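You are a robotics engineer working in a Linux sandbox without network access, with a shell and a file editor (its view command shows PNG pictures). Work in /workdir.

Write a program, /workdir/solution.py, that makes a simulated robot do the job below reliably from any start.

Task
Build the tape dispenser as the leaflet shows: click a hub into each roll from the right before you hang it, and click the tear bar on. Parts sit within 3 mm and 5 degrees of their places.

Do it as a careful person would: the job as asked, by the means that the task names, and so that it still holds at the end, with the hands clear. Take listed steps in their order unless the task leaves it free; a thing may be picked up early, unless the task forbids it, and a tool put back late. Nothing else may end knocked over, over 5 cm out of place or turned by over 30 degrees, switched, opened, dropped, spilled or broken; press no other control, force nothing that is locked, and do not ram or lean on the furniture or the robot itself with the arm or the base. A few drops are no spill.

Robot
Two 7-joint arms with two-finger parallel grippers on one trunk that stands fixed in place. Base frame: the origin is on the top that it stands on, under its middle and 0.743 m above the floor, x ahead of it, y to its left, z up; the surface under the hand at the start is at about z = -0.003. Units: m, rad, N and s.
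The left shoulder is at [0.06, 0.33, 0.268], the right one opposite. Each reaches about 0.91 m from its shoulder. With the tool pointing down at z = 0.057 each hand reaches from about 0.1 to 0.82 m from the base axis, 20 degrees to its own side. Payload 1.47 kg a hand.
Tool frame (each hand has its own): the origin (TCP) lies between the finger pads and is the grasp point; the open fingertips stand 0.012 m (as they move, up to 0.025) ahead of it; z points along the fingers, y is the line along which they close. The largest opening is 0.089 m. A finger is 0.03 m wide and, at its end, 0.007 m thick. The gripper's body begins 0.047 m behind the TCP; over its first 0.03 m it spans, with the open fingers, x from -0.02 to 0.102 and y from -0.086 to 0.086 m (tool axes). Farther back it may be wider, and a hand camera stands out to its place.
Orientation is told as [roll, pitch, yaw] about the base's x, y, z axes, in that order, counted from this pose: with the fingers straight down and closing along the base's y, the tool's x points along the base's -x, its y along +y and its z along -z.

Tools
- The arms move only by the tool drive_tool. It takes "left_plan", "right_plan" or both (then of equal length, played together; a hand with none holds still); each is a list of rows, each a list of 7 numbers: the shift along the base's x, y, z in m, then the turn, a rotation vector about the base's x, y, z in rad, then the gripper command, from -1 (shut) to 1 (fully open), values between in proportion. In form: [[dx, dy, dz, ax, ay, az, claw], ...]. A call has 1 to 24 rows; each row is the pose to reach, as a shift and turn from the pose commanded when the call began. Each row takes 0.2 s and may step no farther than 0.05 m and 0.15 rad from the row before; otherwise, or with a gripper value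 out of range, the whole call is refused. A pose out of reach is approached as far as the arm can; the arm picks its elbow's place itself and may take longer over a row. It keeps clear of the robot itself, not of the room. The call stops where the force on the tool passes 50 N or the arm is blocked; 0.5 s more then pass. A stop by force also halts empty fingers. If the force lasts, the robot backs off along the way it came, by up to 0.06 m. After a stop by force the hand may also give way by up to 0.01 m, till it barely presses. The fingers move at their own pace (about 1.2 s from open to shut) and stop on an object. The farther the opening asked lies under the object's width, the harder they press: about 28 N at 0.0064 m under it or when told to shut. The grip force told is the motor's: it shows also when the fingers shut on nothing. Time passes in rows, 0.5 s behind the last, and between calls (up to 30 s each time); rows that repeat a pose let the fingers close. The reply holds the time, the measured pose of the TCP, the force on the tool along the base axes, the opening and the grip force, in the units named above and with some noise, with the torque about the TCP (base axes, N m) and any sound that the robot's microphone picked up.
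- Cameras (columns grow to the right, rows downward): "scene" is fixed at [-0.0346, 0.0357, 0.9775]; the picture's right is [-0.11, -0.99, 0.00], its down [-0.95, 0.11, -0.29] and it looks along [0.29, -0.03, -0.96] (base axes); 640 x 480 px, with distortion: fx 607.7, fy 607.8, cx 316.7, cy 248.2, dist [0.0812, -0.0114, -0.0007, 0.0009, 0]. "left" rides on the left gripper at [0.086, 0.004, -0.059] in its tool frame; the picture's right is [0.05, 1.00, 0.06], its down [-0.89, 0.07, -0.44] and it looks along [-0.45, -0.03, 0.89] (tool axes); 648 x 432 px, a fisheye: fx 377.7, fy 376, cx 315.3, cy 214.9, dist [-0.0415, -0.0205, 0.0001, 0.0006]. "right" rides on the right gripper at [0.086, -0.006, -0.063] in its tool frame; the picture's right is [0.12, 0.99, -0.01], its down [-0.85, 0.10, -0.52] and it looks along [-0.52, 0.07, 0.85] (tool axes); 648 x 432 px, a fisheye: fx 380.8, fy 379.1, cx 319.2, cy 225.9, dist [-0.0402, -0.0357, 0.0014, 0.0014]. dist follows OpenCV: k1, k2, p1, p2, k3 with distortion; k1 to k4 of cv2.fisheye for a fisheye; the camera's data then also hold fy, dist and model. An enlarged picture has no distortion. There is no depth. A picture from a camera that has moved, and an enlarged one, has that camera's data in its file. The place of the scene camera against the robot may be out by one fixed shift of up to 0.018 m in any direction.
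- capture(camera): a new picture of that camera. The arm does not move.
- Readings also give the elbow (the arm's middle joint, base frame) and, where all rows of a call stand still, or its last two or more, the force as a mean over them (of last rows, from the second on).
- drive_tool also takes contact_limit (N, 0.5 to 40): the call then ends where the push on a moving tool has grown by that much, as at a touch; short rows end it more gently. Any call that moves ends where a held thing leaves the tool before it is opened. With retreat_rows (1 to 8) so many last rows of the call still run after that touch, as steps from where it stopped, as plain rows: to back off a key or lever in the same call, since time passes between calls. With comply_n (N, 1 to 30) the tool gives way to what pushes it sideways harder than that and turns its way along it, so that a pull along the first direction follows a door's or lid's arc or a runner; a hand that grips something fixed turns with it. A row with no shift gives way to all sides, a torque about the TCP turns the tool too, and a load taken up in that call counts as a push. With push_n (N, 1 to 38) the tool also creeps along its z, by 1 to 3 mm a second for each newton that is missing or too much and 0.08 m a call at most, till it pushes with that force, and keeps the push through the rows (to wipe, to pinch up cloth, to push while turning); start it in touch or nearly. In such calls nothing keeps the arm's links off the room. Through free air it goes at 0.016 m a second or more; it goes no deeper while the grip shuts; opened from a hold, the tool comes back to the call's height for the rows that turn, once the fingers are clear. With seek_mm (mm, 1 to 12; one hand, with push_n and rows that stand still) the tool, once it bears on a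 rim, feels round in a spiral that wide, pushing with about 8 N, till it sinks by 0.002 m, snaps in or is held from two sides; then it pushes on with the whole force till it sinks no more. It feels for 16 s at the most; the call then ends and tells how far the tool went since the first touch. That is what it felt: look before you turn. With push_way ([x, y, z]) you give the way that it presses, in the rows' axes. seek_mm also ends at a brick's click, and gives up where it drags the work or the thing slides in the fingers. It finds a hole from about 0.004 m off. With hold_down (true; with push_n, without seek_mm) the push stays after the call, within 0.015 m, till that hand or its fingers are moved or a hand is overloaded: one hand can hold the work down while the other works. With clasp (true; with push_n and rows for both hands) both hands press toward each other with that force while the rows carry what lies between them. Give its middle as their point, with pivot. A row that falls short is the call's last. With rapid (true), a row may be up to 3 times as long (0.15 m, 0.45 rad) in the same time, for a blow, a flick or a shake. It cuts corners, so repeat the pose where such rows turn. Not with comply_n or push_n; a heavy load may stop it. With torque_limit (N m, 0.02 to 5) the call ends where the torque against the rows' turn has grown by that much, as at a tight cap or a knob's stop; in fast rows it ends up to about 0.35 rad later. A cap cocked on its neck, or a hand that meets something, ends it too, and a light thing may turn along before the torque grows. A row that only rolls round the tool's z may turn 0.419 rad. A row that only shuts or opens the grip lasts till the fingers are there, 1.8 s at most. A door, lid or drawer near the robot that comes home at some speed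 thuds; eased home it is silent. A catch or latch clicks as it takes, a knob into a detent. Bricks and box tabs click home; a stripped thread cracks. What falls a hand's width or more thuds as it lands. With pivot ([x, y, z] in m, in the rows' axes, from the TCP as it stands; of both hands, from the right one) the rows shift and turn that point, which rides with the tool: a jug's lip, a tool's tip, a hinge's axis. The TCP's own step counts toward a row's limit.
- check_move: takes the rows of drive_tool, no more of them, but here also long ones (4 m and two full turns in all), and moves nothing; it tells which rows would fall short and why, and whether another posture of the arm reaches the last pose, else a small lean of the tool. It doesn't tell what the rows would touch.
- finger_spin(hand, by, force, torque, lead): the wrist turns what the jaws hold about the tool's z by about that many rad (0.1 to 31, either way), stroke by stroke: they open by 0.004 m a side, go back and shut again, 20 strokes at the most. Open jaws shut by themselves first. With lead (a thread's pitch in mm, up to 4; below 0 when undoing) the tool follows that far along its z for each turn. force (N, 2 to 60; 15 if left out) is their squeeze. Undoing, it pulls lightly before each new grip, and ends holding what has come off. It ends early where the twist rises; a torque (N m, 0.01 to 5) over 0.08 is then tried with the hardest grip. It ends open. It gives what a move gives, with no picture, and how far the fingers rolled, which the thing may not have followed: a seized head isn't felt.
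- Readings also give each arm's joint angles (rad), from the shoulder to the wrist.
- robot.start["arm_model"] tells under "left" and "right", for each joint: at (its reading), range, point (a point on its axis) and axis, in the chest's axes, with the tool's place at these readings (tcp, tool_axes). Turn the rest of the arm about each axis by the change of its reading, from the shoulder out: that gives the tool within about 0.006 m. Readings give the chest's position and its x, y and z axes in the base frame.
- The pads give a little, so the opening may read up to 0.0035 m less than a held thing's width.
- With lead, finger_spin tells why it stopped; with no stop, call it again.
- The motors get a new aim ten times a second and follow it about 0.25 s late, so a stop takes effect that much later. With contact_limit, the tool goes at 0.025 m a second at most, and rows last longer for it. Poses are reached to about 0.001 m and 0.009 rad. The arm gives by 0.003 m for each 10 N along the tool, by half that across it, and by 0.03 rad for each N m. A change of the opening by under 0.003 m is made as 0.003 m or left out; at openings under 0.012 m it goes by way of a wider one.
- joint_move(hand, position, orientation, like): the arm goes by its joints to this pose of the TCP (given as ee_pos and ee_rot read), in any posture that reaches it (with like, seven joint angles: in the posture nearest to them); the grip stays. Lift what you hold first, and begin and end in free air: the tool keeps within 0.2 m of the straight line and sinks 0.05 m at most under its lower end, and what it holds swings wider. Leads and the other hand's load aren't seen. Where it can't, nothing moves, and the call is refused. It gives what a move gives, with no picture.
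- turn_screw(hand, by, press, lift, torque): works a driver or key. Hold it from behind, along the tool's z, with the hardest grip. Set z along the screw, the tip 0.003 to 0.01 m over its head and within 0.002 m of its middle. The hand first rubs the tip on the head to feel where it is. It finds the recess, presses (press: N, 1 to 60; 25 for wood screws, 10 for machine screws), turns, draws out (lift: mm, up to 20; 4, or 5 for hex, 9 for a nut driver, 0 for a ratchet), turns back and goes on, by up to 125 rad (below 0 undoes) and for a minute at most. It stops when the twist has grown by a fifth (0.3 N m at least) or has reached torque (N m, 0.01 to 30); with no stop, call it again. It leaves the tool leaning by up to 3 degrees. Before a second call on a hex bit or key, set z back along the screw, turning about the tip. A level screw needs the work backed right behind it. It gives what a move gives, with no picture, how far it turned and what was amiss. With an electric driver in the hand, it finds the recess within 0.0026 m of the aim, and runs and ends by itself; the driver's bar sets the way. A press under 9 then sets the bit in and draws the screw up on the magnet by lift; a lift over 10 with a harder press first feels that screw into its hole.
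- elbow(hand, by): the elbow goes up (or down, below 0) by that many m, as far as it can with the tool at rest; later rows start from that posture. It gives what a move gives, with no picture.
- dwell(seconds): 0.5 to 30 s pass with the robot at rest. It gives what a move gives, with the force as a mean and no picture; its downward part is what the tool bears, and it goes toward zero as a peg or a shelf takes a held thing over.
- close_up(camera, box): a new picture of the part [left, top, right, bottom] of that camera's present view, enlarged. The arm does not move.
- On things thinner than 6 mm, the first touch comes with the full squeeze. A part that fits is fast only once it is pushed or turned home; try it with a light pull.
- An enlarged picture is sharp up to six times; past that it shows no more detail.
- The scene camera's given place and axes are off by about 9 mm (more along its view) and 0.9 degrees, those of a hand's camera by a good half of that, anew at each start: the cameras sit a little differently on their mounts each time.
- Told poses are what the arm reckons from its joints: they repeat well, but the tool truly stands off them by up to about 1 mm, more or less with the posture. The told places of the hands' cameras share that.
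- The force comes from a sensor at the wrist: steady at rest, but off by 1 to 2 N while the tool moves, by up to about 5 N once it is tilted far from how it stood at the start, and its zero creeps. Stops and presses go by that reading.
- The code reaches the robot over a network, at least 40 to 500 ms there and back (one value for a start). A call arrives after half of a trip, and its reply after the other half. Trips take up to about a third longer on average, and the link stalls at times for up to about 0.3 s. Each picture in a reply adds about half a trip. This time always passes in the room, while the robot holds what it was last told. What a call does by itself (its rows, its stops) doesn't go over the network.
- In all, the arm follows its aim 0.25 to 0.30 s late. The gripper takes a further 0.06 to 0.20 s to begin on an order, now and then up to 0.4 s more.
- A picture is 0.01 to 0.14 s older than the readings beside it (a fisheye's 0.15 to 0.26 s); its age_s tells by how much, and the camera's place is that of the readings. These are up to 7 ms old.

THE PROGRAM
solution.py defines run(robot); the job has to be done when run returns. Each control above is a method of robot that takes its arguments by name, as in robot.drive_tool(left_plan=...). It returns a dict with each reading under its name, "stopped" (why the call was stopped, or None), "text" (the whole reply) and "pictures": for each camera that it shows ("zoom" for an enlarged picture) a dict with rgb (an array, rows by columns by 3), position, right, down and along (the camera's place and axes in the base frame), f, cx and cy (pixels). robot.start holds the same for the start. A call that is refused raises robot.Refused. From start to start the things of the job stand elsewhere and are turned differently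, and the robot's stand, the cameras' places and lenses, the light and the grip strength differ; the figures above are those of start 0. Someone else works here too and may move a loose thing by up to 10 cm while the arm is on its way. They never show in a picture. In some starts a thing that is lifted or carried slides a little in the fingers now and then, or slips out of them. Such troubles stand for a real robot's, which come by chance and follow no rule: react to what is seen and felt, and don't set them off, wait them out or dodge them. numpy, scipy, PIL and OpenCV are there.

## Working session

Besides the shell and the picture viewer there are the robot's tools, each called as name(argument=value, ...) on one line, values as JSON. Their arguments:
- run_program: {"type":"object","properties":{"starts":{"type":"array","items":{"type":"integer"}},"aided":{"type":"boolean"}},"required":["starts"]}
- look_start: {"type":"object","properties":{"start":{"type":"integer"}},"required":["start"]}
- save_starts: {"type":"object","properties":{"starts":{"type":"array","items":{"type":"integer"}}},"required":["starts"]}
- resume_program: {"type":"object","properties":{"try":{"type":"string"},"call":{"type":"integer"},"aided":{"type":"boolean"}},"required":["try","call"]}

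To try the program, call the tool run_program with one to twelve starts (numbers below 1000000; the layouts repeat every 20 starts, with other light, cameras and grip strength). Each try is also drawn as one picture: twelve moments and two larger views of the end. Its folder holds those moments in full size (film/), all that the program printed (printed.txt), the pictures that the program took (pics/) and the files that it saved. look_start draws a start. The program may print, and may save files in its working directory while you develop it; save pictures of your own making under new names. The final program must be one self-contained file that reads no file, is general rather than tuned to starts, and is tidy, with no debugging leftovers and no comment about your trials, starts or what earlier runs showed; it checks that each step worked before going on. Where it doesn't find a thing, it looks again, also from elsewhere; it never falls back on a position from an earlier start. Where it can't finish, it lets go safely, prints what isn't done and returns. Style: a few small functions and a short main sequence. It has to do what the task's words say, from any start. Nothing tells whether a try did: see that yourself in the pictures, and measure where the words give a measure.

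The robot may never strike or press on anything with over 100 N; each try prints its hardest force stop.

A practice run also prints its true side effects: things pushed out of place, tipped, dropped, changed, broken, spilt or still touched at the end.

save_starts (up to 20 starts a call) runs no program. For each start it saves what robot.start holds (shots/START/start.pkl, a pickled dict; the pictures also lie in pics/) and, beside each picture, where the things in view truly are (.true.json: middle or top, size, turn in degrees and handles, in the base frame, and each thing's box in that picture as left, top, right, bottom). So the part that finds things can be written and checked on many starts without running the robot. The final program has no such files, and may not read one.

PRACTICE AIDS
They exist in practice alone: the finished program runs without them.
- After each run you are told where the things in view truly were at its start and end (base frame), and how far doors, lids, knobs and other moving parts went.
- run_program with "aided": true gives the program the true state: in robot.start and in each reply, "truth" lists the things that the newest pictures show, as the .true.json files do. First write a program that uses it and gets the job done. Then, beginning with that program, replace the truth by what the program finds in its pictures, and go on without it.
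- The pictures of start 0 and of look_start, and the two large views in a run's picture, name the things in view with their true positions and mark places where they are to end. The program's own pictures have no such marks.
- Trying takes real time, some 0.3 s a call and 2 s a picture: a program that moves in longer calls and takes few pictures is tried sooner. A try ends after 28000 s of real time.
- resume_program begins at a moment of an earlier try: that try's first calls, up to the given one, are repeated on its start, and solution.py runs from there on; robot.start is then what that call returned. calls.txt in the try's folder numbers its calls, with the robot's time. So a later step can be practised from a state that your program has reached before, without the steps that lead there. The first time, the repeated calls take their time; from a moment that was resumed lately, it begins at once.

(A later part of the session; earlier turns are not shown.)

run_program(starts=[129,132,127,123,136,124,128,139])

```text
start 129: the program ran to its end; ended at 971 s after 522 calls; force stops 0; side effects: td roll yellow is still touched; picture: runs/035_start129/film.png
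truly, at the start (base frame, m): tape dispenser base middle [0.193, 0.109, 0.015], turned -149.0 degrees; side plate middle [0.493, 0.305, 0.034], turned 60.0 degrees; side plate middle [0.469, 0.241, 0.034], turned 61.0 degrees; side plate middle [0.444, 0.221, 0.034], turned 60.0 degrees; side plate middle [0.42, 0.179, 0.034], turned 60.0 degrees; guide roller middle [0.381, 0.286, 0.013], turned 150.0 degrees; silver reflective tape roll middle [0.227, -0.133, 0.036], turned -31.0 degrees; yellow reflective tape roll middle [0.13, -0.074, 0.036], turned -31.0 degrees; tear bar middle [0.339, 0.314, 0.011], turned -133.0 degrees; tape hub middle [0.175, -0.22, 0.023], turned -31.0 degrees; tape hub middle [0.079, -0.16, 0.023], turned -31.0 degrees; tape dispenser leaflet middle [0.532, -0.022, 0.124], turned -121.0 degrees; small orange t-shirt middle [0.545, 0.588, 0.027], its own corners (two of the hem, then the upper outer ends) [[0.466, 0.616, -0.002], [0.534, 0.598, -0.003], [0.532, 0.475, -0.004], [0.532, 0.68, -0.004]], the middle of its top edge [0.598, 0.526, 0.0], 20% lying open; ironing tub middle [0.612, 0.535, 0.028], turned -120.0 degrees; dispenser parts tray middle [0.402, 0.274, 0.004], turned -120.0 degrees; small orange t-shirt middle [0.687, 0.489, 0.026], its own corners (two of the hem, then the upper outer ends) [[0.657, 0.496, -0.003], [0.676, 0.476, -0.004], [0.701, 0.384, -0.004], [0.726, 0.583, -0.003]], the middle of its top edge [0.739, 0.493, -0.003], 21% lying open
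truly, at the end (base frame, m): tape dispenser base middle [0.193, 0.109, 0.015], turned -149.0 degrees; side plate middle [0.195, 0.067, 0.035], turned 31.0 degrees; side plate middle [0.159, 0.046, 0.035], turned -148.0 degrees; side plate middle [0.265, 0.11, 0.035], turned -149.0 degrees; side plate middle [0.231, 0.089, 0.035], turned -149.0 degrees; guide roller middle [0.178, 0.136, 0.03], turned 121.0 degrees; silver reflective tape roll middle [0.25, 0.102, 0.057], turned 121.0 degrees; yellow reflective tape roll middle [0.197, 0.056, 0.165], turned 150.0 degrees; tear bar middle [0.156, 0.17, 0.023], turned 32.0 degrees; tape hub middle [0.248, 0.101, 0.057], turned -59.0 degrees; tape hub middle [0.195, 0.055, 0.165], turned 156.0 degrees; reflective tape tray middle [0.151, -0.15, 0.009], turned -121.0 degrees; tape dispenser leaflet middle [0.532, -0.022, 0.124], turned -121.0 degrees; dispenser parts tray middle [0.402, 0.274, 0.004], turned -120.0 degrees; small orange t-shirt middle [0.545, 0.588, 0.027], its own corners (two of the hem, then the upper outer ends) [[0.466, 0.616, -0.002], [0.534, 0.598, -0.003], [0.532, 0.475, -0.004], [0.532, 0.68, -0.004]], the middle of its top edge [0.598, 0.526, 0.0], 20% lying open
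Setback: the left hand did not arrive: out of reach.
Setback: the left hand did not arrive: out of reach.
Setback: the right hand did not arrive: out of reach.
Setback: the right hand did not arrive: out of reach.
Setback: the right hand did not arrive: out of reach.
Setback: the right hand did not arrive: out of reach.
Setback: the right hand did not arrive: out of reach.
Setback: the right hand did not arrive: out of reach.
Setback: the right hand did not arrive: out of reach.
Setback: the right hand did not arrive: out of reach.
Setback: the right hand did not arrive: out of reach.
Setback: the yellow roll does not go into its place.
Setback: the right hand did not arrive: out of reach.
Setback: the right hand did not arrive: out of reach.
Not done: yellow roll
Setback: the right hand did not arrive: out of reach.
Setback: the right hand did not arrive: out of reach.
Setback: the right hand did not arrive: out of reach.
Setback: the right hand did not arrive: out of reach.
Setback: the right hand did not arrive: out of reach.
Setback: the right hand did not arrive: out of reach.
Setback: the right hand did not arrive: out of reach.
Setback: the right hand did not arrive: out of reach.
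Setback: the right hand did not arrive: out of reach.
Setback: the right hand did not arrive: out of reach.
Setback: the right hand did not arrive: out of reach.
Setback: the right hand did not arrive: out of reach.
real 1541 cpu 176

start 132: the program ran to its end; ended at 913 s after 454 calls; force stops 0; side effects: none; picture: runs/035_start132/film.png
truly, at the start (base frame, m): tape dispenser base middle [0.372, -0.022, 0.019], turned 2.0 degrees; side plate middle [0.372, 0.319, 0.04], turned 99.0 degrees; side plate middle [0.38, 0.266, 0.04], turned 99.0 degrees; side plate middle [0.391, 0.232, 0.04], turned 104.0 degrees; side plate middle [0.4, 0.19, 0.04], turned 103.0 degrees; guide roller middle [0.302, 0.224, 0.013], turned -178.0 degrees; silver reflective tape roll middle [0.448, -0.204, 0.043], turned -171.0 degrees; yellow reflective tape roll middle [0.327, -0.224, 0.043], turned -172.0 degrees; tear bar middle [0.223, 0.228, 0.01], turned -70.0 degrees; tape hub middle [0.466, -0.315, 0.029], turned -171.0 degrees; tape hub middle [0.344, -0.335, 0.029], turned -171.0 degrees; dispenser parts tray middle [0.315, 0.23, 0.008], turned -81.0 degrees; tape dispenser leaflet middle [0.614, -0.014, 0.127], turned -81.0 degrees; reflective tape tray middle [0.396, -0.272, 0.013], turned -81.0 degrees
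truly, at the end (base frame, m): tape dispenser base middle [0.372, -0.022, 0.019], turned 2.0 degrees; side plate middle [0.439, 0.021, 0.041], turned 2.0 degrees; side plate middle [0.303, 0.016, 0.041], turned -178.0 degrees; side plate middle [0.348, 0.018, 0.041], turned -178.0 degrees; side plate middle [0.395, 0.019, 0.041], turned -178.0 degrees; guide roller middle [0.375, -0.056, 0.036], turned 92.0 degrees; silver reflective tape roll middle [0.323, 0.017, 0.066], turned -87.0 degrees; yellow reflective tape roll middle [0.414, 0.019, 0.066], turned 92.0 degrees; tear bar middle [0.375, -0.099, 0.029], turned -178.0 degrees; tape hub middle [0.325, 0.017, 0.066], turned -88.0 degrees; tape hub middle [0.417, 0.02, 0.066], turned -88.0 degrees; dispenser parts tray middle [0.315, 0.23, 0.008], turned -81.0 degrees; reflective tape tray middle [0.396, -0.272, 0.013], turned -81.0 degrees; tape dispenser leaflet middle [0.614, -0.014, 0.127], turned -81.0 degrees
Setback: the hub does not click in from this side.
The tape dispenser is built.
real 1405 cpu 147

start 127: the program ran to its end; ended at 1142 s after 620 calls; force stops 0; side effects: none; picture: runs/035_start127/film.png
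truly, at the start (base frame, m): tape dispenser base middle [0.271, -0.007, 0.021], turned 148.0 degrees; side plate middle [0.462, 0.283, 0.041], turned 78.0 degrees; side plate middle [0.45, 0.255, 0.041], turned 65.0 degrees; side plate middle [0.441, 0.182, 0.041], turned 78.0 degrees; side plate middle [0.429, 0.16, 0.041], turned 75.0 degrees; guide roller middle [0.356, 0.226, 0.019], turned 168.0 degrees; silver reflective tape roll middle [0.354, -0.219, 0.043], turned -5.0 degrees; yellow reflective tape roll middle [0.235, -0.209, 0.043], turned -5.0 degrees; tear bar middle [0.294, 0.211, 0.011], turned -113.0 degrees; tape hub middle [0.345, -0.327, 0.03], turned -5.0 degrees; tape hub middle [0.227, -0.317, 0.03], turned 175.0 degrees; tape dispenser leaflet middle [0.574, -0.063, 0.129], turned -100.0 degrees; reflective tape tray middle [0.29, -0.27, 0.014], turned -95.0 degrees; dispenser parts tray middle [0.381, 0.221, 0.009], turned -102.0 degrees
truly, at the end (base frame, m): tape dispenser base middle [0.271, -0.007, 0.021], turned 148.0 degrees; side plate middle [0.231, -0.028, 0.042], turned 148.0 degrees; side plate middle [0.195, -0.006, 0.042], turned 148.0 degrees; side plate middle [0.307, -0.074, 0.042], turned 148.0 degrees; side plate middle [0.27, -0.052, 0.042], turned 148.0 degrees; guide roller middle [0.289, 0.021, 0.037], turned -122.0 degrees; silver reflective tape roll middle [0.291, -0.066, 0.066], turned 59.0 degrees; yellow reflective tape roll middle [0.215, -0.017, 0.066], turned -122.0 degrees; tear bar middle [0.311, 0.057, 0.029], turned -32.0 degrees; tape hub middle [0.288, -0.064, 0.066], turned -121.0 degrees; tape hub middle [0.213, -0.016, 0.066], turned 58.0 degrees; reflective tape tray middle [0.29, -0.27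, 0.014], turned -95.0 degrees; dispenser parts tray middle [0.381, 0.221, 0.009], turned -102.0 degrees; tape dispenser leaflet middle [0.574, -0.063, 0.129], turned -100.0 degrees; small orange t-shirt middle [0.592, 0.507, 0.031], its own corners (two of the hem, then the upper outer ends) [[0.561, 0.505, 0.002], [0.586, 0.491, 0.001], [0.638, 0.411, 0.001], [0.599, 0.608, 0.002]], the middle of its top edge [0.64, 0.527, 0.002], 20% lying open; ironing tub middle [0.506, 0.527, 0.038], turned -102.0 degrees
Setback: the right hand did not arrive: out of reach.
Setback: the right hand did not arrive: out of reach.
Setback: the right hand did not arrive: out of reach.
Setback: the right hand did not arrive: out of reach.
Setback: the right hand did not arrive: out of reach.
Setback: the right hand did not arrive: out of reach.
Setback: the right hand did not arrive: out of reach.
Setback: the right hand did not arrive: out of reach.
Setback: the hub does not click in from this side.
Setback: the hub is not in the hand as it should be.
Setback: the hub does not click in from this side.
Setback: the yellow roll has slid in the fingers.
The tape dispenser is built.
real 1817 cpu 180

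start 123: the program ran to its end; ended at 954 s after 439 calls; force stops 0; side effects: none; picture: runs/035_start123/film.png
truly, at the start (base frame, m): tape dispenser base middle [0.252, 0.049, 0.015], turned -84.0 degrees; side plate middle [0.498, 0.304, 0.033], turned 71.0 degrees; side plate middle [0.479, 0.281, 0.033], turned 59.0 degrees; side plate middle [0.468, 0.215, 0.033], turned 71.0 degrees; side plate middle [0.453, 0.171, 0.033], turned 71.0 degrees; guide roller middle [0.395, 0.265, 0.013], turned 161.0 degrees; silver reflective tape roll middle [0.334, -0.187, 0.036], turned 173.0 degrees; yellow reflective tape roll middle [0.226, -0.174, 0.036], turned 172.0 degrees; tear bar middle [0.347, 0.292, 0.012], turned 83.0 degrees; tape hub middle [0.322, -0.285, 0.023], turned 173.0 degrees; tape hub middle [0.213, -0.271, 0.023], turned 173.0 degrees; tape dispenser leaflet middle [0.603, 0.008, 0.125], turned -104.0 degrees; dispenser parts tray middle [0.418, 0.257, 0.005], turned -109.0 degrees; reflective tape tray middle [0.273, -0.231, 0.009], turned -97.0 degrees; small orange t-shirt middle [0.457, 0.578, 0.028], its own corners (two of the hem, then the upper outer ends) [[0.373, 0.585, -0.001], [0.444, 0.585, -0.002], [0.474, 0.466, -0.003], [0.42, 0.664, -0.003]], the middle of its top edge [0.524, 0.533, 0.001], 20% lying open; ironing tub middle [0.535, 0.545, 0.031], turned -105.0 degrees
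truly, at the end (base frame, m): tape dispenser base middle [0.252, 0.049, 0.015], turned -84.0 degrees; side plate middle [0.294, -0.007, 0.034], turned 96.0 degrees; side plate middle [0.29, 0.032, 0.034], turned 96.0 degrees; side plate middle [0.282, 0.113, 0.034], turned -84.0 degrees; side plate middle [0.286, 0.074, 0.034], turned -84.0 degrees; guide roller middle [0.222, 0.046, 0.03], turned 6.0 degrees; silver reflective tape roll middle [0.283, 0.096, 0.056], turned 6.0 degrees; yellow reflective tape roll middle [0.293, 0.014, 0.056], turned -173.0 degrees; tear bar middle [0.184, 0.042, 0.023], turned 96.0 degrees; tape hub middle [0.284, 0.094, 0.056], turned -174.0 degrees; tape hub middle [0.293, 0.012, 0.056], turned 6.0 degrees; reflective tape tray middle [0.273, -0.231, 0.009], turned -97.0 degrees; dispenser parts tray middle [0.418, 0.257, 0.005], turned -109.0 degrees; tape dispenser leaflet middle [0.603, 0.008, 0.125], turned -104.0 degrees; small orange t-shirt middle [0.457, 0.578, 0.028], its own corners (two of the hem, then the upper outer ends) [[0.373, 0.585, -0.001], [0.444, 0.585, -0.002], [0.474, 0.466, -0.003], [0.42, 0.664, -0.003]], the middle of its top edge [0.524, 0.533, 0.001], 20% lying open
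Setback: the hub does not click in from this side.
The tape dispenser is built.
real 1419 cpu 152

start 136: the program ran to its end; ended at 741 s after 391 calls; force stops 0; side effects: none; picture: runs/035_start136/film.png
truly, at the start (base frame, m): tape dispenser base middle [0.266, 0.018, 0.019], turned -97.0 degrees; side plate middle [0.453, 0.35, 0.038], turned 74.0 degrees; side plate middle [0.44, 0.319, 0.038], turned -106.0 degrees; side plate middle [0.425, 0.258, 0.038], turned 74.0 degrees; side plate middle [0.424, 0.189, 0.038], turned 70.0 degrees; guide roller middle [0.349, 0.305, 0.017], turned 164.0 degrees; silver reflective tape roll middle [0.36, -0.177, 0.04], turned 171.0 degrees; yellow reflective tape roll middle [0.25, -0.16, 0.04], turned 171.0 degrees; tear bar middle [0.303, 0.316, 0.016], turned -91.0 degrees; tape hub middle [0.344, -0.277, 0.028], turned -9.0 degrees; tape hub middle [0.233, -0.26, 0.028], turned -9.0 degrees; tape dispenser leaflet middle [0.587, -0.117, 0.129], turned -97.0 degrees; reflective tape tray middle [0.296, -0.221, 0.013], turned -99.0 degrees; dispenser parts tray middle [0.372, 0.298, 0.008], turned -106.0 degrees; ironing tub middle [0.482, 0.594, 0.038], turned -99.0 degrees; small orange t-shirt middle [0.4, 0.618, 0.031], its own corners (two of the hem, then the upper outer ends) [[0.316, 0.616, 0.003], [0.386, 0.624, 0.002], [0.429, 0.508, 0.001], [0.355, 0.7, 0.001]], the middle of its top edge [0.472, 0.58, 0.005], 20% lying open
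truly, at the end (base frame, m): tape dispenser base middle [0.266, 0.018, 0.019], turned -96.0 degrees; side plate middle [0.305, 0.035, 0.039], turned -96.0 degrees; side plate middle [0.295, -0.047, 0.039], turned 84.0 degrees; side plate middle [0.3, -0.007, 0.039], turned -96.0 degrees; side plate middle [0.309, 0.075, 0.039], turned 84.0 degrees; guide roller middle [0.234, 0.021, 0.034], turned -6.0 degrees; silver reflective tape roll middle [0.307, 0.058, 0.061], turned -6.0 degrees; yellow reflective tape roll middle [0.298, -0.025, 0.061], turned 174.0 degrees; tear bar middle [0.196, 0.026, 0.027], turned -96.0 degrees; tape hub middle [0.307, 0.056, 0.061], turned 174.0 degrees; tape hub middle [0.298, -0.028, 0.061], turned 174.0 degrees; reflective tape tray middle [0.296, -0.221, 0.013], turned -99.0 degrees; dispenser parts tray middle [0.372, 0.298, 0.008], turned -106.0 degrees; tape dispenser leaflet middle [0.587, -0.117, 0.129], turned -97.0 degrees
The tape dispenser is built.
real 1094 cpu 136

start 124: the program ran to its end; ended at 819 s after 415 calls; force stops 0; side effects: none; picture: runs/035_start124/film.png
truly, at the start (base frame, m): tape dispenser base middle [0.346, 0.104, 0.017], turned 11.0 degrees; side plate middle [0.317, 0.439, 0.035], turned 99.0 degrees; side plate middle [0.348, 0.398, 0.035], turned 93.0 degrees; side plate middle [0.351, 0.335, 0.035], turned -83.0 degrees; side plate middle [0.357, 0.288, 0.035], turned 98.0 degrees; guide roller middle [0.263, 0.347, 0.015], turned 8.0 degrees; silver reflective tape roll middle [0.412, -0.084, 0.037], turned 10.0 degrees; yellow reflective tape roll middle [0.305, -0.103, 0.037], turned 10.0 degrees; tear bar middle [0.217, 0.347, 0.013], turned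 105.0 degrees; tape hub middle [0.43, -0.182, 0.025], turned 10.0 degrees; tape hub middle [0.322, -0.2, 0.025], turned 10.0 degrees; dispenser parts tray middle [0.287, 0.35, 0.006], turned -82.0 degrees; reflective tape tray middle [0.368, -0.144, 0.011], turned -80.0 degrees; tape dispenser leaflet middle [0.578, 0.122, 0.127], turned -80.0 degrees; small orange t-shirt middle [0.334, 0.682, 0.029], its own corners (two of the hem, then the upper outer ends) [[0.307, 0.667, -0.001], [0.335, 0.664, -0.001], [0.415, 0.613, -0.001], [0.299, 0.777, -0.001]], the middle of its top edge [0.369, 0.719, 0.0], 20% lying open; ironing tub middle [0.247, 0.664, 0.031], turned -78.0 degrees
truly, at the end (base frame, m): tape dispenser base middle [0.346, 0.104, 0.017], turned 11.0 degrees; side plate middle [0.28, 0.128, 0.036], turned -169.0 degrees; side plate middle [0.319, 0.136, 0.036], turned -169.0 degrees; side plate middle [0.399, 0.151, 0.036], turned -169.0 degrees; side plate middle [0.36, 0.143, 0.036], turned -169.0 degrees; guide roller middle [0.352, 0.075, 0.032], turned -79.0 degrees; silver reflective tape roll middle [0.297, 0.132, 0.058], turned -79.0 degrees; yellow reflective tape roll middle [0.379, 0.147, 0.058], turned -79.0 degrees; tear bar middle [0.359, 0.037, 0.025], turned -169.0 degrees; tape hub middle [0.381, 0.147, 0.058], turned 101.0 degrees; tape hub middle [0.3, 0.132, 0.058], turned -79.0 degrees; dispenser parts tray middle [0.286, 0.35, 0.006], turned -82.0 degrees; reflective tape tray middle [0.368, -0.144, 0.011], turned -80.0 degrees; tape dispenser leaflet middle [0.578, 0.122, 0.127], turned -80.0 degrees; small orange t-shirt middle [0.334, 0.682, 0.029], its own corners (two of the hem, then the upper outer ends) [[0.307, 0.667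, -0.001], [0.335, 0.664, -0.001], [0.415, 0.613, -0.001], [0.299, 0.777, -0.001]], the middle of its top edge [0.369, 0.719, 0.0], 20% lying open; ironing tub middle [0.247, 0.664, 0.031], turned -78.0 degrees
The tape dispenser is built.
real 1215 cpu 134

start 128: the program ran to its end; ended at 801 s after 386 calls; force stops 0; side effects: none; picture: runs/035_start128/film.png
truly, at the start (base frame, m): tape dispenser base middle [0.337, -0.045, 0.024], turned 114.0 degrees; side plate middle [0.446, 0.288, 0.046], turned 81.0 degrees; side plate middle [0.417, 0.215, 0.046], turned 91.0 degrees; side plate middle [0.43, 0.181, 0.046], turned 82.0 degrees; side plate middle [0.422, 0.128, 0.046], turned 81.0 degrees; guide roller middle [0.337, 0.223, 0.022], turned -9.0 degrees; silver reflective tape roll middle [0.371, -0.254, 0.048], turned 171.0 degrees; yellow reflective tape roll middle [0.247, -0.234, 0.048], turned 171.0 degrees; tear bar middle [0.282, 0.238, 0.021], turned -90.0 degrees; tape hub middle [0.352, -0.366, 0.034], turned 171.0 degrees; tape hub middle [0.228, -0.346, 0.034], turned 171.0 degrees; tape dispenser leaflet middle [0.58, -0.157, 0.131], turned -96.0 degrees; dispenser parts tray middle [0.365, 0.219, 0.013], turned -99.0 degrees; reflective tape tray middle [0.299, -0.303, 0.018], turned -99.0 degrees
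truly, at the end (base frame, m): tape dispenser base middle [0.337, -0.045, 0.024], turned 114.0 degrees; side plate middle [0.272, 0.001, 0.047], turned -66.0 degrees; side plate middle [0.309, -0.084, 0.047], turned 114.0 degrees; side plate middle [0.29, -0.041, 0.047], turned 114.0 degrees; side plate middle [0.328, -0.125, 0.047], turned 114.0 degrees; guide roller middle [0.369, -0.031, 0.042], turned -156.0 degrees; silver reflective tape roll middle [0.32, -0.107, 0.072], turned -155.0 degrees; yellow reflective tape roll middle [0.282, -0.022, 0.072], turned 24.0 degrees; tear bar middle [0.409, -0.013, 0.034], turned 114.0 degrees; tape hub middle [0.319, -0.105, 0.072], turned 25.0 degrees; tape hub middle [0.281, -0.02, 0.072], turned -156.0 degrees; reflective tape tray middle [0.299, -0.303, 0.018], turned -99.0 degrees; dispenser parts tray middle [0.365, 0.219, 0.013], turned -99.0 degrees; tape dispenser leaflet middle [0.58, -0.157, 0.131], turned -96.0 degrees; small orange t-shirt middle [0.379, 0.548, 0.034], its own corners (two of the hem, then the upper outer ends) [[0.295, 0.544, 0.005], [0.365, 0.553, 0.004], [0.41, 0.439, 0.004], [0.332, 0.629, 0.004]], the middle of its top edge [0.452, 0.511, 0.008], 20% lying open; ironing tub middle [0.461, 0.525, 0.04], turned -98.0 degrees
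The tape dispenser is built.
real 1184 cpu 143

start 139: the program ran to its end; ended at 379 s after 187 calls; force stops 0; side effects: td bar is still touched; picture: runs/035_start139/film.png
truly, at the start (base frame, m): tape dispenser base middle [0.304, -0.016, 0.018], turned -115.0 degrees; side plate middle [0.499, 0.31, 0.039], turned 77.0 degrees; side plate middle [0.488, 0.275, 0.039], turned 79.0 degrees; side plate middle [0.478, 0.223, 0.039], turned 79.0 degrees; side plate middle [0.468, 0.172, 0.039], turned 79.0 degrees; guide roller middle [0.391, 0.267, 0.016], turned 169.0 degrees; silver reflective tape roll middle [0.373, -0.23, 0.041], turned -3.0 degrees; yellow reflective tape roll middle [0.252, -0.223, 0.041], turned -3.0 degrees; tear bar middle [0.34, 0.245, 0.009], turned -92.0 degrees; tape hub middle [0.368, -0.339, 0.028], turned 177.0 degrees; tape hub middle [0.247, -0.332, 0.028], turned 177.0 degrees; dispenser parts tray middle [0.417, 0.262, 0.007], turned -101.0 degrees; tape dispenser leaflet middle [0.604, -0.078, 0.126], turned -103.0 degrees; reflective tape tray middle [0.31, -0.284, 0.012], turned -93.0 degrees; ironing tub middle [0.529, 0.526, 0.032], turned -102.0 degrees; small orange t-shirt middle [0.448, 0.555, 0.029], its own corners (two of the hem, then the upper outer ends) [[0.364, 0.557, 0.0], [0.435, 0.561, -0.001], [0.472, 0.444, -0.002], [0.407, 0.639, -0.002]], the middle of its top edge [0.518, 0.513, 0.002], 20% lying open
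truly, at the end (base frame, m): tape dispenser base middle [0.304, -0.016, 0.018], turned -115.0 degrees; side plate middle [0.35, -0.012, 0.04], turned -115.0 degrees; side plate middle [0.312, -0.093, 0.04], turned 65.0 degrees; side plate middle [0.369, 0.027, 0.04], turned 65.0 degrees; side plate middle [0.331, -0.054, 0.04], turned -115.0 degrees; guide roller middle [0.274, -0.001, 0.035], turned -25.0 degrees; silver reflective tape roll middle [0.373, -0.23, 0.041], turned -3.0 degrees; yellow reflective tape roll middle [0.252, -0.223, 0.041], turned -3.0 degrees; tear bar middle [0.358, -0.02, 0.201], turned -2.0 degrees; tape hub middle [0.368, -0.339, 0.028], turned 177.0 degrees; tape dispenser leaflet middle [0.604, -0.078, 0.126], turned -103.0 degrees; reflective tape tray middle [0.31, -0.284, 0.012], turned -93.0 degrees; dispenser parts tray middle [0.417, 0.262, 0.007], turned -101.0 degrees
EXC ZeroDivisionError('division by zero')
real 607 cpu 99
```

```bash
cd /workdir; ls; wc -l src/*.py; grep -n -B2 -A25 "EXC" runs/035_start139/log.txt | tail -50
```

```text
bench.py
build.sh
cal.pkl
clicks.py
collect.py
core.py
dat.py
dry.py
e1.py
e2.py
e3.py
e4.py
e5.py
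e6.py
e7.py
ed.py
findbench.py
lg.sh
lib0.py
m1.py
m2.py
m3.py
m4.py
m5.py
m6.py
meas.py
mont.py
off.py
pickbench.py
pics
resume.py
runs
shapefit.py
shapes0.py
shots
solution.py
src
src_v1
src_v2
src_v3
src_v4
src_v5
src_v6
start0
t1.py
t10.py
t11.py
t12.py
t13.py
t14.py
t15.py
t16.py
t17.py
t18.py
t19.py
t2.py
t20.py
t3.py
t4.py
t5.py
t6.py
t7.py
t8.py
t9.py
v
  379 src/1_shapes.py
  280 src/2_vision.py
  149 src/3_hand.py
  199 src/4_bench.py
  201 src/5_planning.py
  176 src/6_handling.py
  205 src/7_job.py
   50 src/dbg.py
   22 src/t_drop.py
   42 src/t_hub.py
    7 src/t_look.py
    7 src/t_press.py
   28 src/t_reach.py
   17 src/t_run.py
   13 src/t_survey.py
 1775 total
```

```bash
cd /workdir; cat src/3_hand.py src/4_bench.py
```

```text
# ---------------------------------------------------------------- moving

class Hand:
    def __init__(self, robot, name):
        self.robot, self.name = robot, name
        self.side = 1 if name == "left" else -1
        self.reply = robot.start
        self.aim, self.claw = self.pose, 1.0   # what it was last told
        self.mate = None                       # the other hand
        self.snapped, self.bumps = False, 0
        model = robot.start["arm_model"][name]
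        shoulder, elbow, wrist = np.array(model["point"])[[1, 3, 4]]
        self.shoulder = shoulder + robot.start["chest position"]
        self.bones = norm(elbow - shoulder), norm(wrist - elbow)
        self.crank = (wrist - model["tcp"]) @ self.pose[:3, :3]
        self.lens = robot.start["pictures"][name]
        self.told_mount = self.mount = inv(self.pose) @ camera_pose(self.lens)
        self.balance = 1.0

    def read(self, reading):
        return np.array(self.reply[f"{self.name}_{reading}"])

    @property
    def pose(self):
        return pose(self.read("ee_pos"), Rotation.from_euler("xyz", self.read("ee_rot")).as_matrix() @ DOWN)

    @property
    def opening(self):
        return float(self.read("width"))

    def arm(self, tool):
        """Elbow, wrist and the last joint's angle at this pose, with the elbow at its highest."""
        (upper, fore), elbow = self.bones, self.shoulder + 0.3 * Z
        for _ in range(3):
            back = direction((elbow - tool[:3, 3]) @ tool[:3, :2])
            wrist = apply(tool, np.append(back * norm(self.crank[:2]), self.crank[2]))
            stretch, line = norm(wrist - self.shoulder), direction(wrist - self.shoulder)
            along = np.clip((stretch ** 2 + upper ** 2 - fore ** 2) / (2 * stretch), -upper, upper)
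            elbow = self.shoulder + along * line + np.sqrt(upper ** 2 - along ** 2) * direction(Z - line[2] * line)
        return elbow, wrist, self.side * np.arctan2(-back[1], -back[0])

    def spine(self, tool):
        """Points inside the elbow, the forearm and the hand, down to the TCP."""
        elbow, wrist, _ = self.arm(tool)
        hinge = 0.065 * direction((wrist - self.shoulder)[[1, 0, 2]] * (1, -1, 0))
        return np.vstack([elbow + hinge, elbow - hinge, (2 * elbow + wrist) / 3, (elbow + 2 * wrist) / 3, wrist,
                          apply(tool, np.outer((-0.3, -0.2, -0.1, 0), Z))])

    def strain(self, tool, opening=None):
        """A cost for poses that lean far, or come near the joints' stops, the shoulders or the trunk."""
        _, wrist, roll = self.arm(tool)
        points = apply(tool, gripper(round((opening or self.opening) / MM)).points[::5])
        gaps = cdist(points[:, :2], [self.shoulder[:2], self.mate.shoulder[:2], (0.01, 0)])
        wanted = np.where(points[:, 2:] < 0.18, (0.09, 0.09, 0.1), (0.1, 0.14, 0.02))
        return (1 + tool[2, 2] + overstep(abs(roll), 2.55, 0.2) + overstep((wanted - gaps).max(), 0, 0.01)
                + overstep(abs(norm(wrist - self.shoulder) - 0.385), 0.215, 0.018))

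    def route(self, goals, step, angle):
        """Poses along straight legs through the goals, turning the way that the wrist allows."""
        def unwound(tool, about):
            lean, yaw = lean_and_yaw(tool)
            return np.r_[tool[:3, 3], lean, about + wrap(yaw - about)]

        start, poses = unwound(self.aim, self.side * (pi + self.read("joint angles")[6])), []
        for goal in goals:
            leg = unwound(goal, start[6]) - start
            if norm(leg[:2]) > 0.08 or norm(leg[3:]) > 0.3:
                leg = unwound(goal, self.side * (pi + self.arm(goal)[2])) - start
            count = int(max(norm(leg[:3]) / step, (norm(leg[3:6]) + abs(leg[6])) / angle)) + 1
            for now in np.linspace(start, start + leg, count + 1)[1:]:
                poses.append(pose(now[:3], turn(now[3:6]) @ turn(Z * now[6]) @ DOWN))
            start = start + leg
        return poses

    def plan(self, poses):
        return {f"{self.name}_plan": [np.r_[(goal - self.aim)[:3, 3], rotvec(goal[:3, :3] @ self.aim[:3, :3].T),
                                            self.claw].tolist() for goal in poses]}

    def drive(self, poses, **options):
        """One call; False if it ended early. An arm that meets the room backs off the way it came."""
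        self.reply = self.mate.reply = self.robot.drive_tool(**self.plan(poses), **options)
        self.snapped |= any(sound in str(self.reply.get("heard")) for sound in ("snap", "click"))
        arrived = not self.reply["stopped"] and "out of reach" not in self.reply["text"]
        came, self.aim = [self.aim, *poses], poses[-1] if arrived else self.pose
        passed = np.argmin([norm(each - self.pose) for each in came])
        if "outside" in str(self.reply["stopped"]) and passed and self.bumps < TRIES:
            self.bumps += 1
            self.move(*came[passed - 1::-1][:3])
        return arrived

    def move(self, *goals, step=0.04, **options):
        """Drives through the goals; False if something stopped the hand."""
        poses = self.route(goals, step, 0.135) + [goals[-1]]
        return all(self.drive(poses[first:first + 24], **options) for first in range(0, len(poses), 24))

    def go(self, *goals, **options):
        """A move through free air, which has to arrive."""
        if not self.move(*goals, **options):
            raise Setback(f"the {self.name} hand did not arrive: {self.reply['stopped'] or 'out of reach'}")
        if norm((self.pose - self.aim)[:3, 3]) > 0.003 and norm(self.read("ft_force")) < 4:
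            self.aim = self.pose

    def sweep(self, goals):
        """A long move, with halts to lift the elbow, which would otherwise wander out sideways."""
        poses = self.route(goals, 0.04, 0.135) + [goals[-1]]
        for first in range(0, len(poses), 14):
            if not self.drive(poses[first:first + 14]):
                raise Setback(f"the {self.name} hand did not arrive: {self.reply['stopped'] or 'out of reach'}")
            self.lift_elbow()

    def lift_elbow(self):
        for _ in range(3):
            if norm(self.read("elbow") - self.arm(self.pose)[0]) > 0.07:
                self.reply = self.robot.elbow(hand=self.name, by=0.3)

    def settle(self, goal):
        """Comes to the goal exactly. The arm ignores very small moves, so each try takes a run-up."""
        for _ in range(4):
            self.go(goal @ pose(-0.003 * Z, turn(0.03 * Z)), goal)
            self.aim = self.pose
            miss = inv(goal) @ self.pose
            if norm(miss[:3, 3]) < 0.6 * MM and norm(rotvec(miss[:3, :3])) < 0.007:
                break

    def relax(self):
        """Both hands stop pushing, where they are."""
        self.drive([self.pose] * 3, **self.mate.plan([self.mate.pose] * 3))
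        self.mate.aim = self.mate.pose

    def jaws(self, opening):
        self.claw = float(np.clip(2 * opening / WIDE_OPEN - 1, -1, 1))
        self.drive([self.aim] * 3)

    def photo(self, target=None, radius=None):
        """An enlarged picture of all that the camera sees, or of a ball round the target."""
        height, width = self.lens["rgb"].shape[:2]
        middle, half = np.array([width, height]) / 2, 0.41 * width
        if target is not None:
            way = apply(inv(self.pose @ self.mount), target)
            angles = direction(way[:2]) * np.arctan2(norm(way[:2]), way[2])
            middle = np.clip(self.lens["f"] * angles + (self.lens["cx"], self.lens["cy"]), 20, 2 * middle - 20)
            half = min(half, self.lens["f"] * np.arctan(radius / norm(way)))
        box = np.clip(np.r_[middle - half, middle + half], 0, [width, height] * 2).astype(int).tolist()
        return View(self.robot.close_up(camera=self.name, box=box)["pictures"]["zoom"], self)

    def portrait(self, part):
        return self.photo(part.pose[:3, 3], part.kind.shape.radius + 0.02)


# ---------------------------------------------------------------- knowing where things are

FOUND = 0.58   # share of a part's rim that the pictures must bear out


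class Bench:
    """The hands, and where the things on the table were last seen."""

    def __init__(self, robot):
        self.hands = self.left, self.right = Hand(robot, "left"), Hand(robot, "right")
        self.left.mate, self.right.mate = self.right, self.left
        self.base, self.leaflet = Part(BASE), Part(LEAFLET)
        self.parts = [Part(kind) for kind in [PLATE] * len(SLOTS) + [BAR, ROLLER, YELLOW, SILVER, HUB, HUB]]
        self.room = None   # a frame under the leaflet, behind the base: x to the wall, y to the left

    @property
    def unit(self):
        """The length of a nominal millimetre in this kit."""
        return MM * self.base.scale

    @property
    def table(self):
        return self.room[2, 3]

    def known(self, *but):
        return [part for part in [self.base, self.leaflet, *self.parts]
                if part.local is not None and part not in but]

    def carried_by(self, carrier):
        return [part for part in self.parts if part.carrier is carrier]

    def spare(self, kind):
        return [part for part in self.parts if part.kind is kind and part.carrier is not self.base]

    def nearest(self, part, hands):
        return min(hands, key=lambda hand: norm((hand.pose - part.pose)[:3, 3]))

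    def guess(self, part, place=None):
        if part is self.base:
            return Guess(part.sized(place), (0.004, 0.004, 0.0005), (0.001, 0.001, 0.1))
        if part.carrier is not None and part.grip in BY_PIN:   # the fingers hide it
            return Guess(part.sized(), 0, 0)
        return Guess(part.sized(place), 0.004, 0.1)

    def sights(self, view, camera, guesses):
        """The guessed parts, and all that they carry, in one picture."""
        members = {rider: part for part in guesses for rider in self.carried_by(part)}
        members.update({part: part for part in guesses})
        sights = {}
        for member, part in members.items():
            others = [thing.skin() for thing in self.known(member)]
            offset = pose() if member is part else inv(part.sized()) @ member.sized()
            sights[member] = Sight(view, member.kind, camera, guesses[part], offset,
                                   apply(camera.first, np.vstack(view.grippers + others)))
        return sights

    def fit(self, guesses, views, slack=0, reach=4 * MM):
        """Refines guesses for parts; gives the support for each, and for what it carries, in each picture.
        The last picture's camera keeps its place but for the slack, so the fit holds for that arm."""
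        sights = []
        for view in views:
            doubt = slack if view is views[-1] else MM
            members = self.sights(view, Guess(view.from_world, doubt, 2 * doubt), guesses)
            sights += members.values()
        return dict(zip(members, refine(sights, reach).reshape(len(views), -1, 2).transpose(1, 0, 2)))

    def align(self, view):
        """Corrects the pose from which a picture was taken by where it shows the base."""
        def score(camera):
            return agreement(refine([*self.sights(view, camera, {self.base: Guess(self.base.sized(), 0, 0)}).values()]))

        cameras = [Guess(pose(axes=turn(0.006 * way)) @ view.from_world, 0.0003, 0.005) for way in (0 * X, X, Y, -X, -Y)]
        view.tool = inv(view.hand.mount @ max(cameras, key=score).pose())

    def best_fit(self, part, guesses, views, **options):
        """The score and pose of the guess that does best."""
        fits = [(agreement(sum(self.fit({part: guess}, views, **options).values())), guess.pose()) for guess in guesses]
        note("fits", part.name, [fit[0] for fit in fits])
        return max(fits, key=lambda fit: fit[0], default=(0, None))

    def confirm(self, part, views, rivals=()):
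        """Whether the last picture shows the part about where it was, or at a rival pose.
        If so, its pose is brought up to date."""
        best, score, place = 0, 0, None
        for count, trial in enumerate([part.pose, *rivals, *[pose(0.005 * way) @ part.pose for way in (X, Y, -X, -Y)]]):
            if count <= len(rivals) or score < 1.25 * FOUND:
                guess = self.guess(part, trial)
                counts = sum(self.fit({part: guess}, views, reach=5 * MM).values())
                note("confirm", part.name, [agreement(c) for c in counts], counts[:, 1], guess.change * 1000)
                last = agreement(counts[-1] if counts[-1, 1] > 60 else counts)
                if last + agreement(counts) > best + 0.05:
                    best, score, place = last + agreement(counts), last, guess.pose()
        if score > 0.9 * FOUND:
            part.update(place)
        return score > 0.9 * FOUND

    def scrutinise(self, part, views, rivals=()):
        """Confirms a part, and which way round it lies, in wide pictures and an enlarged one."""
        hand = self.nearest(part, [view.hand for view in views])
        return self.confirm(part, views + [hand.portrait(part)], [*rivals, part.turned_round()])

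    def compare(self, parts, views):
        """Fits parts all at once, which tells how they stand to each other though the cameras are off."""
        guesses = {part: self.guess(part) for part in parts}
        counts = self.fit(guesses, views, 0.5 * MM, 3 * MM)
        note("compare", *[[[agreement(c) for c in counts[p]], counts[p][:, 1], (g.change * 1000).round(1)] for p, g in guesses.items()])
        for part, guess in guesses.items():
            part.update(guess.pose())
        return counts

    def spots(self, middle, reach, step, height):
        """Places on the table round a middle, in front of the leaflet."""
        spots = grid(span(reach[0], step) + middle[0], span(reach[1], step) + middle[1], [height])
        local = apply(inv(self.leaflet.pose), spots)
        return spots[(local[:, 2] > 0) | (abs(local[:, 0]) > 0.21)]

    def vacant(self, place, kind, *but):
        """Whether a part can be here: over the table, before the leaflet and apart from the other parts."""
        corners = apply(self.base.sized(place), kind.shape.corners)
        x, _, z = apply(inv(self.leaflet.pose), corners).T
        return (corners[:, 2].min() > self.table - 0.004 and not any((abs(x) < 0.21) & (z < -0.002))
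                and all(norm((place - part.pose)[:3, 3]) > (0.012 if kind is PLATE else 0.025)
                        for part in self.known(self.base, *but)))

    def find(self, kind, views, middle, reach):
        """Searches for the missing parts of a kind: in their cradles, or lying on the table, a tray or the base."""
        missing, found = [part for part in self.spare(kind) if part.pose is None], []
        if not missing:
            return
        spots = self.spots(middle, reach, 0.0035, self.table)
        on_base = abs(apply(inv(self.base.sized()), spots)).max(1, keepdims=True) < 0.09
        known = [part.skin() + 0.002 * way for part in self.known(self.base, self.leaflet) for way in (X, Y, -X, -Y)]
        for up, level in [(up, np.where(on_base, BASE_HEIGHT, 4)) for up in kind.ups] + [(Z, each) for each in kind.cradles]:
            rest = turn(swing(up, Z)) * self.base.scale
            height = level * self.unit - (kind.shape.corners @ rest[2]).min()
            circle = 0.01 if kind.round and up[0] == 1 else pi if kind.reversible and up[2] == 1 else 2 * pi
            turns = [turn(Z * yaw) @ rest for yaw in np.arange(0, circle, 0.0055 / kind.shape.radius)]
            found += search(views, kind, turns, spots + height * Z, 0.0035, 14, known)
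        trials = [rigid(trial) for _, trial in sorted(found, key=lambda item: -item[0])]
        for _ in range(len(missing) + 2):
            part, trials = missing[-1], [trial for trial in trials if self.vacant(trial, kind)]
            score, place = self.best_fit(part, [self.guess(part, trial) for trial in trials[:8]], views)
            if score < 0.65 * FOUND:
                break
            rivals = [trial for trial in trials if norm((trial - place)[:3, 3]) < 0.02]
            trials = [trial for trial in trials if norm((trial - place)[:3, 3]) > 0.01]
            part.put(rigid(place))
            if not (self.scrutinise(part, views, rivals[:4]) and self.vacant(part.pose, kind, part)):
                part.put(None)
                continue
            note("found", part.name, part.pose[:3, 3], part.pose[2, :3])
            missing.pop()
            if not missing:
                break

    def find_large(self, part, views, turns, spots, step, angle, size=()):
        """Searches for the base or the leaflet; gives its pose, which includes its size."""
        trials = [trial for _, trial in search(views, part.kind, turns, spots, step, 6)]
        trials += [pose(way * step / 2) @ trial for trial in trials[:2] for way in grid(SIDES, SIDES, SIDES)]
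        guesses = [Guess(trial, 0.006, angle, size) for trial in trials]
        score, place = self.best_fit(part, guesses, views, reach=1.5 * step)
        if score < FOUND * (1.25 if part is self.leaflet else 0.9):
            raise Setback(f"the {part.name} is not to be seen")
        return place

    def find_leaflet(self, views):
        turns = [turn(Z * (yaw - pi / 2)) @ turn(X * pi / 3) for yaw in span(0.8, 0.04)]
        spots = grid(span(0.17, 0.008) + 0.57, span(0.35, 0.008), [0.127])
        self.leaflet.put(self.find_large(self.leaflet, views, turns, spots, 0.008, (0.005, 0.005, 0.03)))

    def find_base(self, views, yaws, scales, size=()):
        turns = [turn(Z * yaw) * scale for yaw in yaws for scale in scales]
        spots = self.spots((0.3, 0), (0.22, 0.3), 0.006, 0.015)
        return self.find_large(self.base, views, turns, spots, 0.006, (0.001, 0.001, 0.05), size)

    def measure_kit(self, views, first):
        """Takes the kit's size, the table's height and the room's frame from the base."""
        guess = Guess(first, 0.005, (0.001, 0.001, 0.05), 0.02)
        score, place = self.best_fit(self.base, [guess], views, reach=6 * MM)
        if score < FOUND:
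            raise Setback("the base cannot be measured")
        for part in [self.base, *self.parts]:
            part.scale = norm(place[:3, 0])
        self.base.put(rigid(place))
        room = pose(self.leaflet.pose[:3, 3], turn(swing(Y, self.leaflet.pose[:3, 0] * (-1, -1, 0))))
        self.room = room @ pose(apply(inv(room) @ place, -BASE_HEIGHT * MM * Z) * (0, 1, 1))

    def read_leaflet(self, views):
        """The rolls' kinds from left to right, as the leaflet's view from above shows them."""
        patch = grid(span(0.012, 0.002), span(0.016, 0.002) - 0.065, [0])
        left, right = (sum((view.mask("yellow") & ~view.blind())[view.cells(view.pixels(
            apply(view.from_world @ self.leaflet.pose, patch + X * x)))].mean() for view in views)
            for x in (0.128, 0.172))
        note("leaflet", left, right)
        if max(left, right) < 0.4 + 3 * min(left, right):
            raise Setback("the leaflet cannot be read")
        return (YELLOW, SILVER) if left > right else (SILVER, YELLOW)
```

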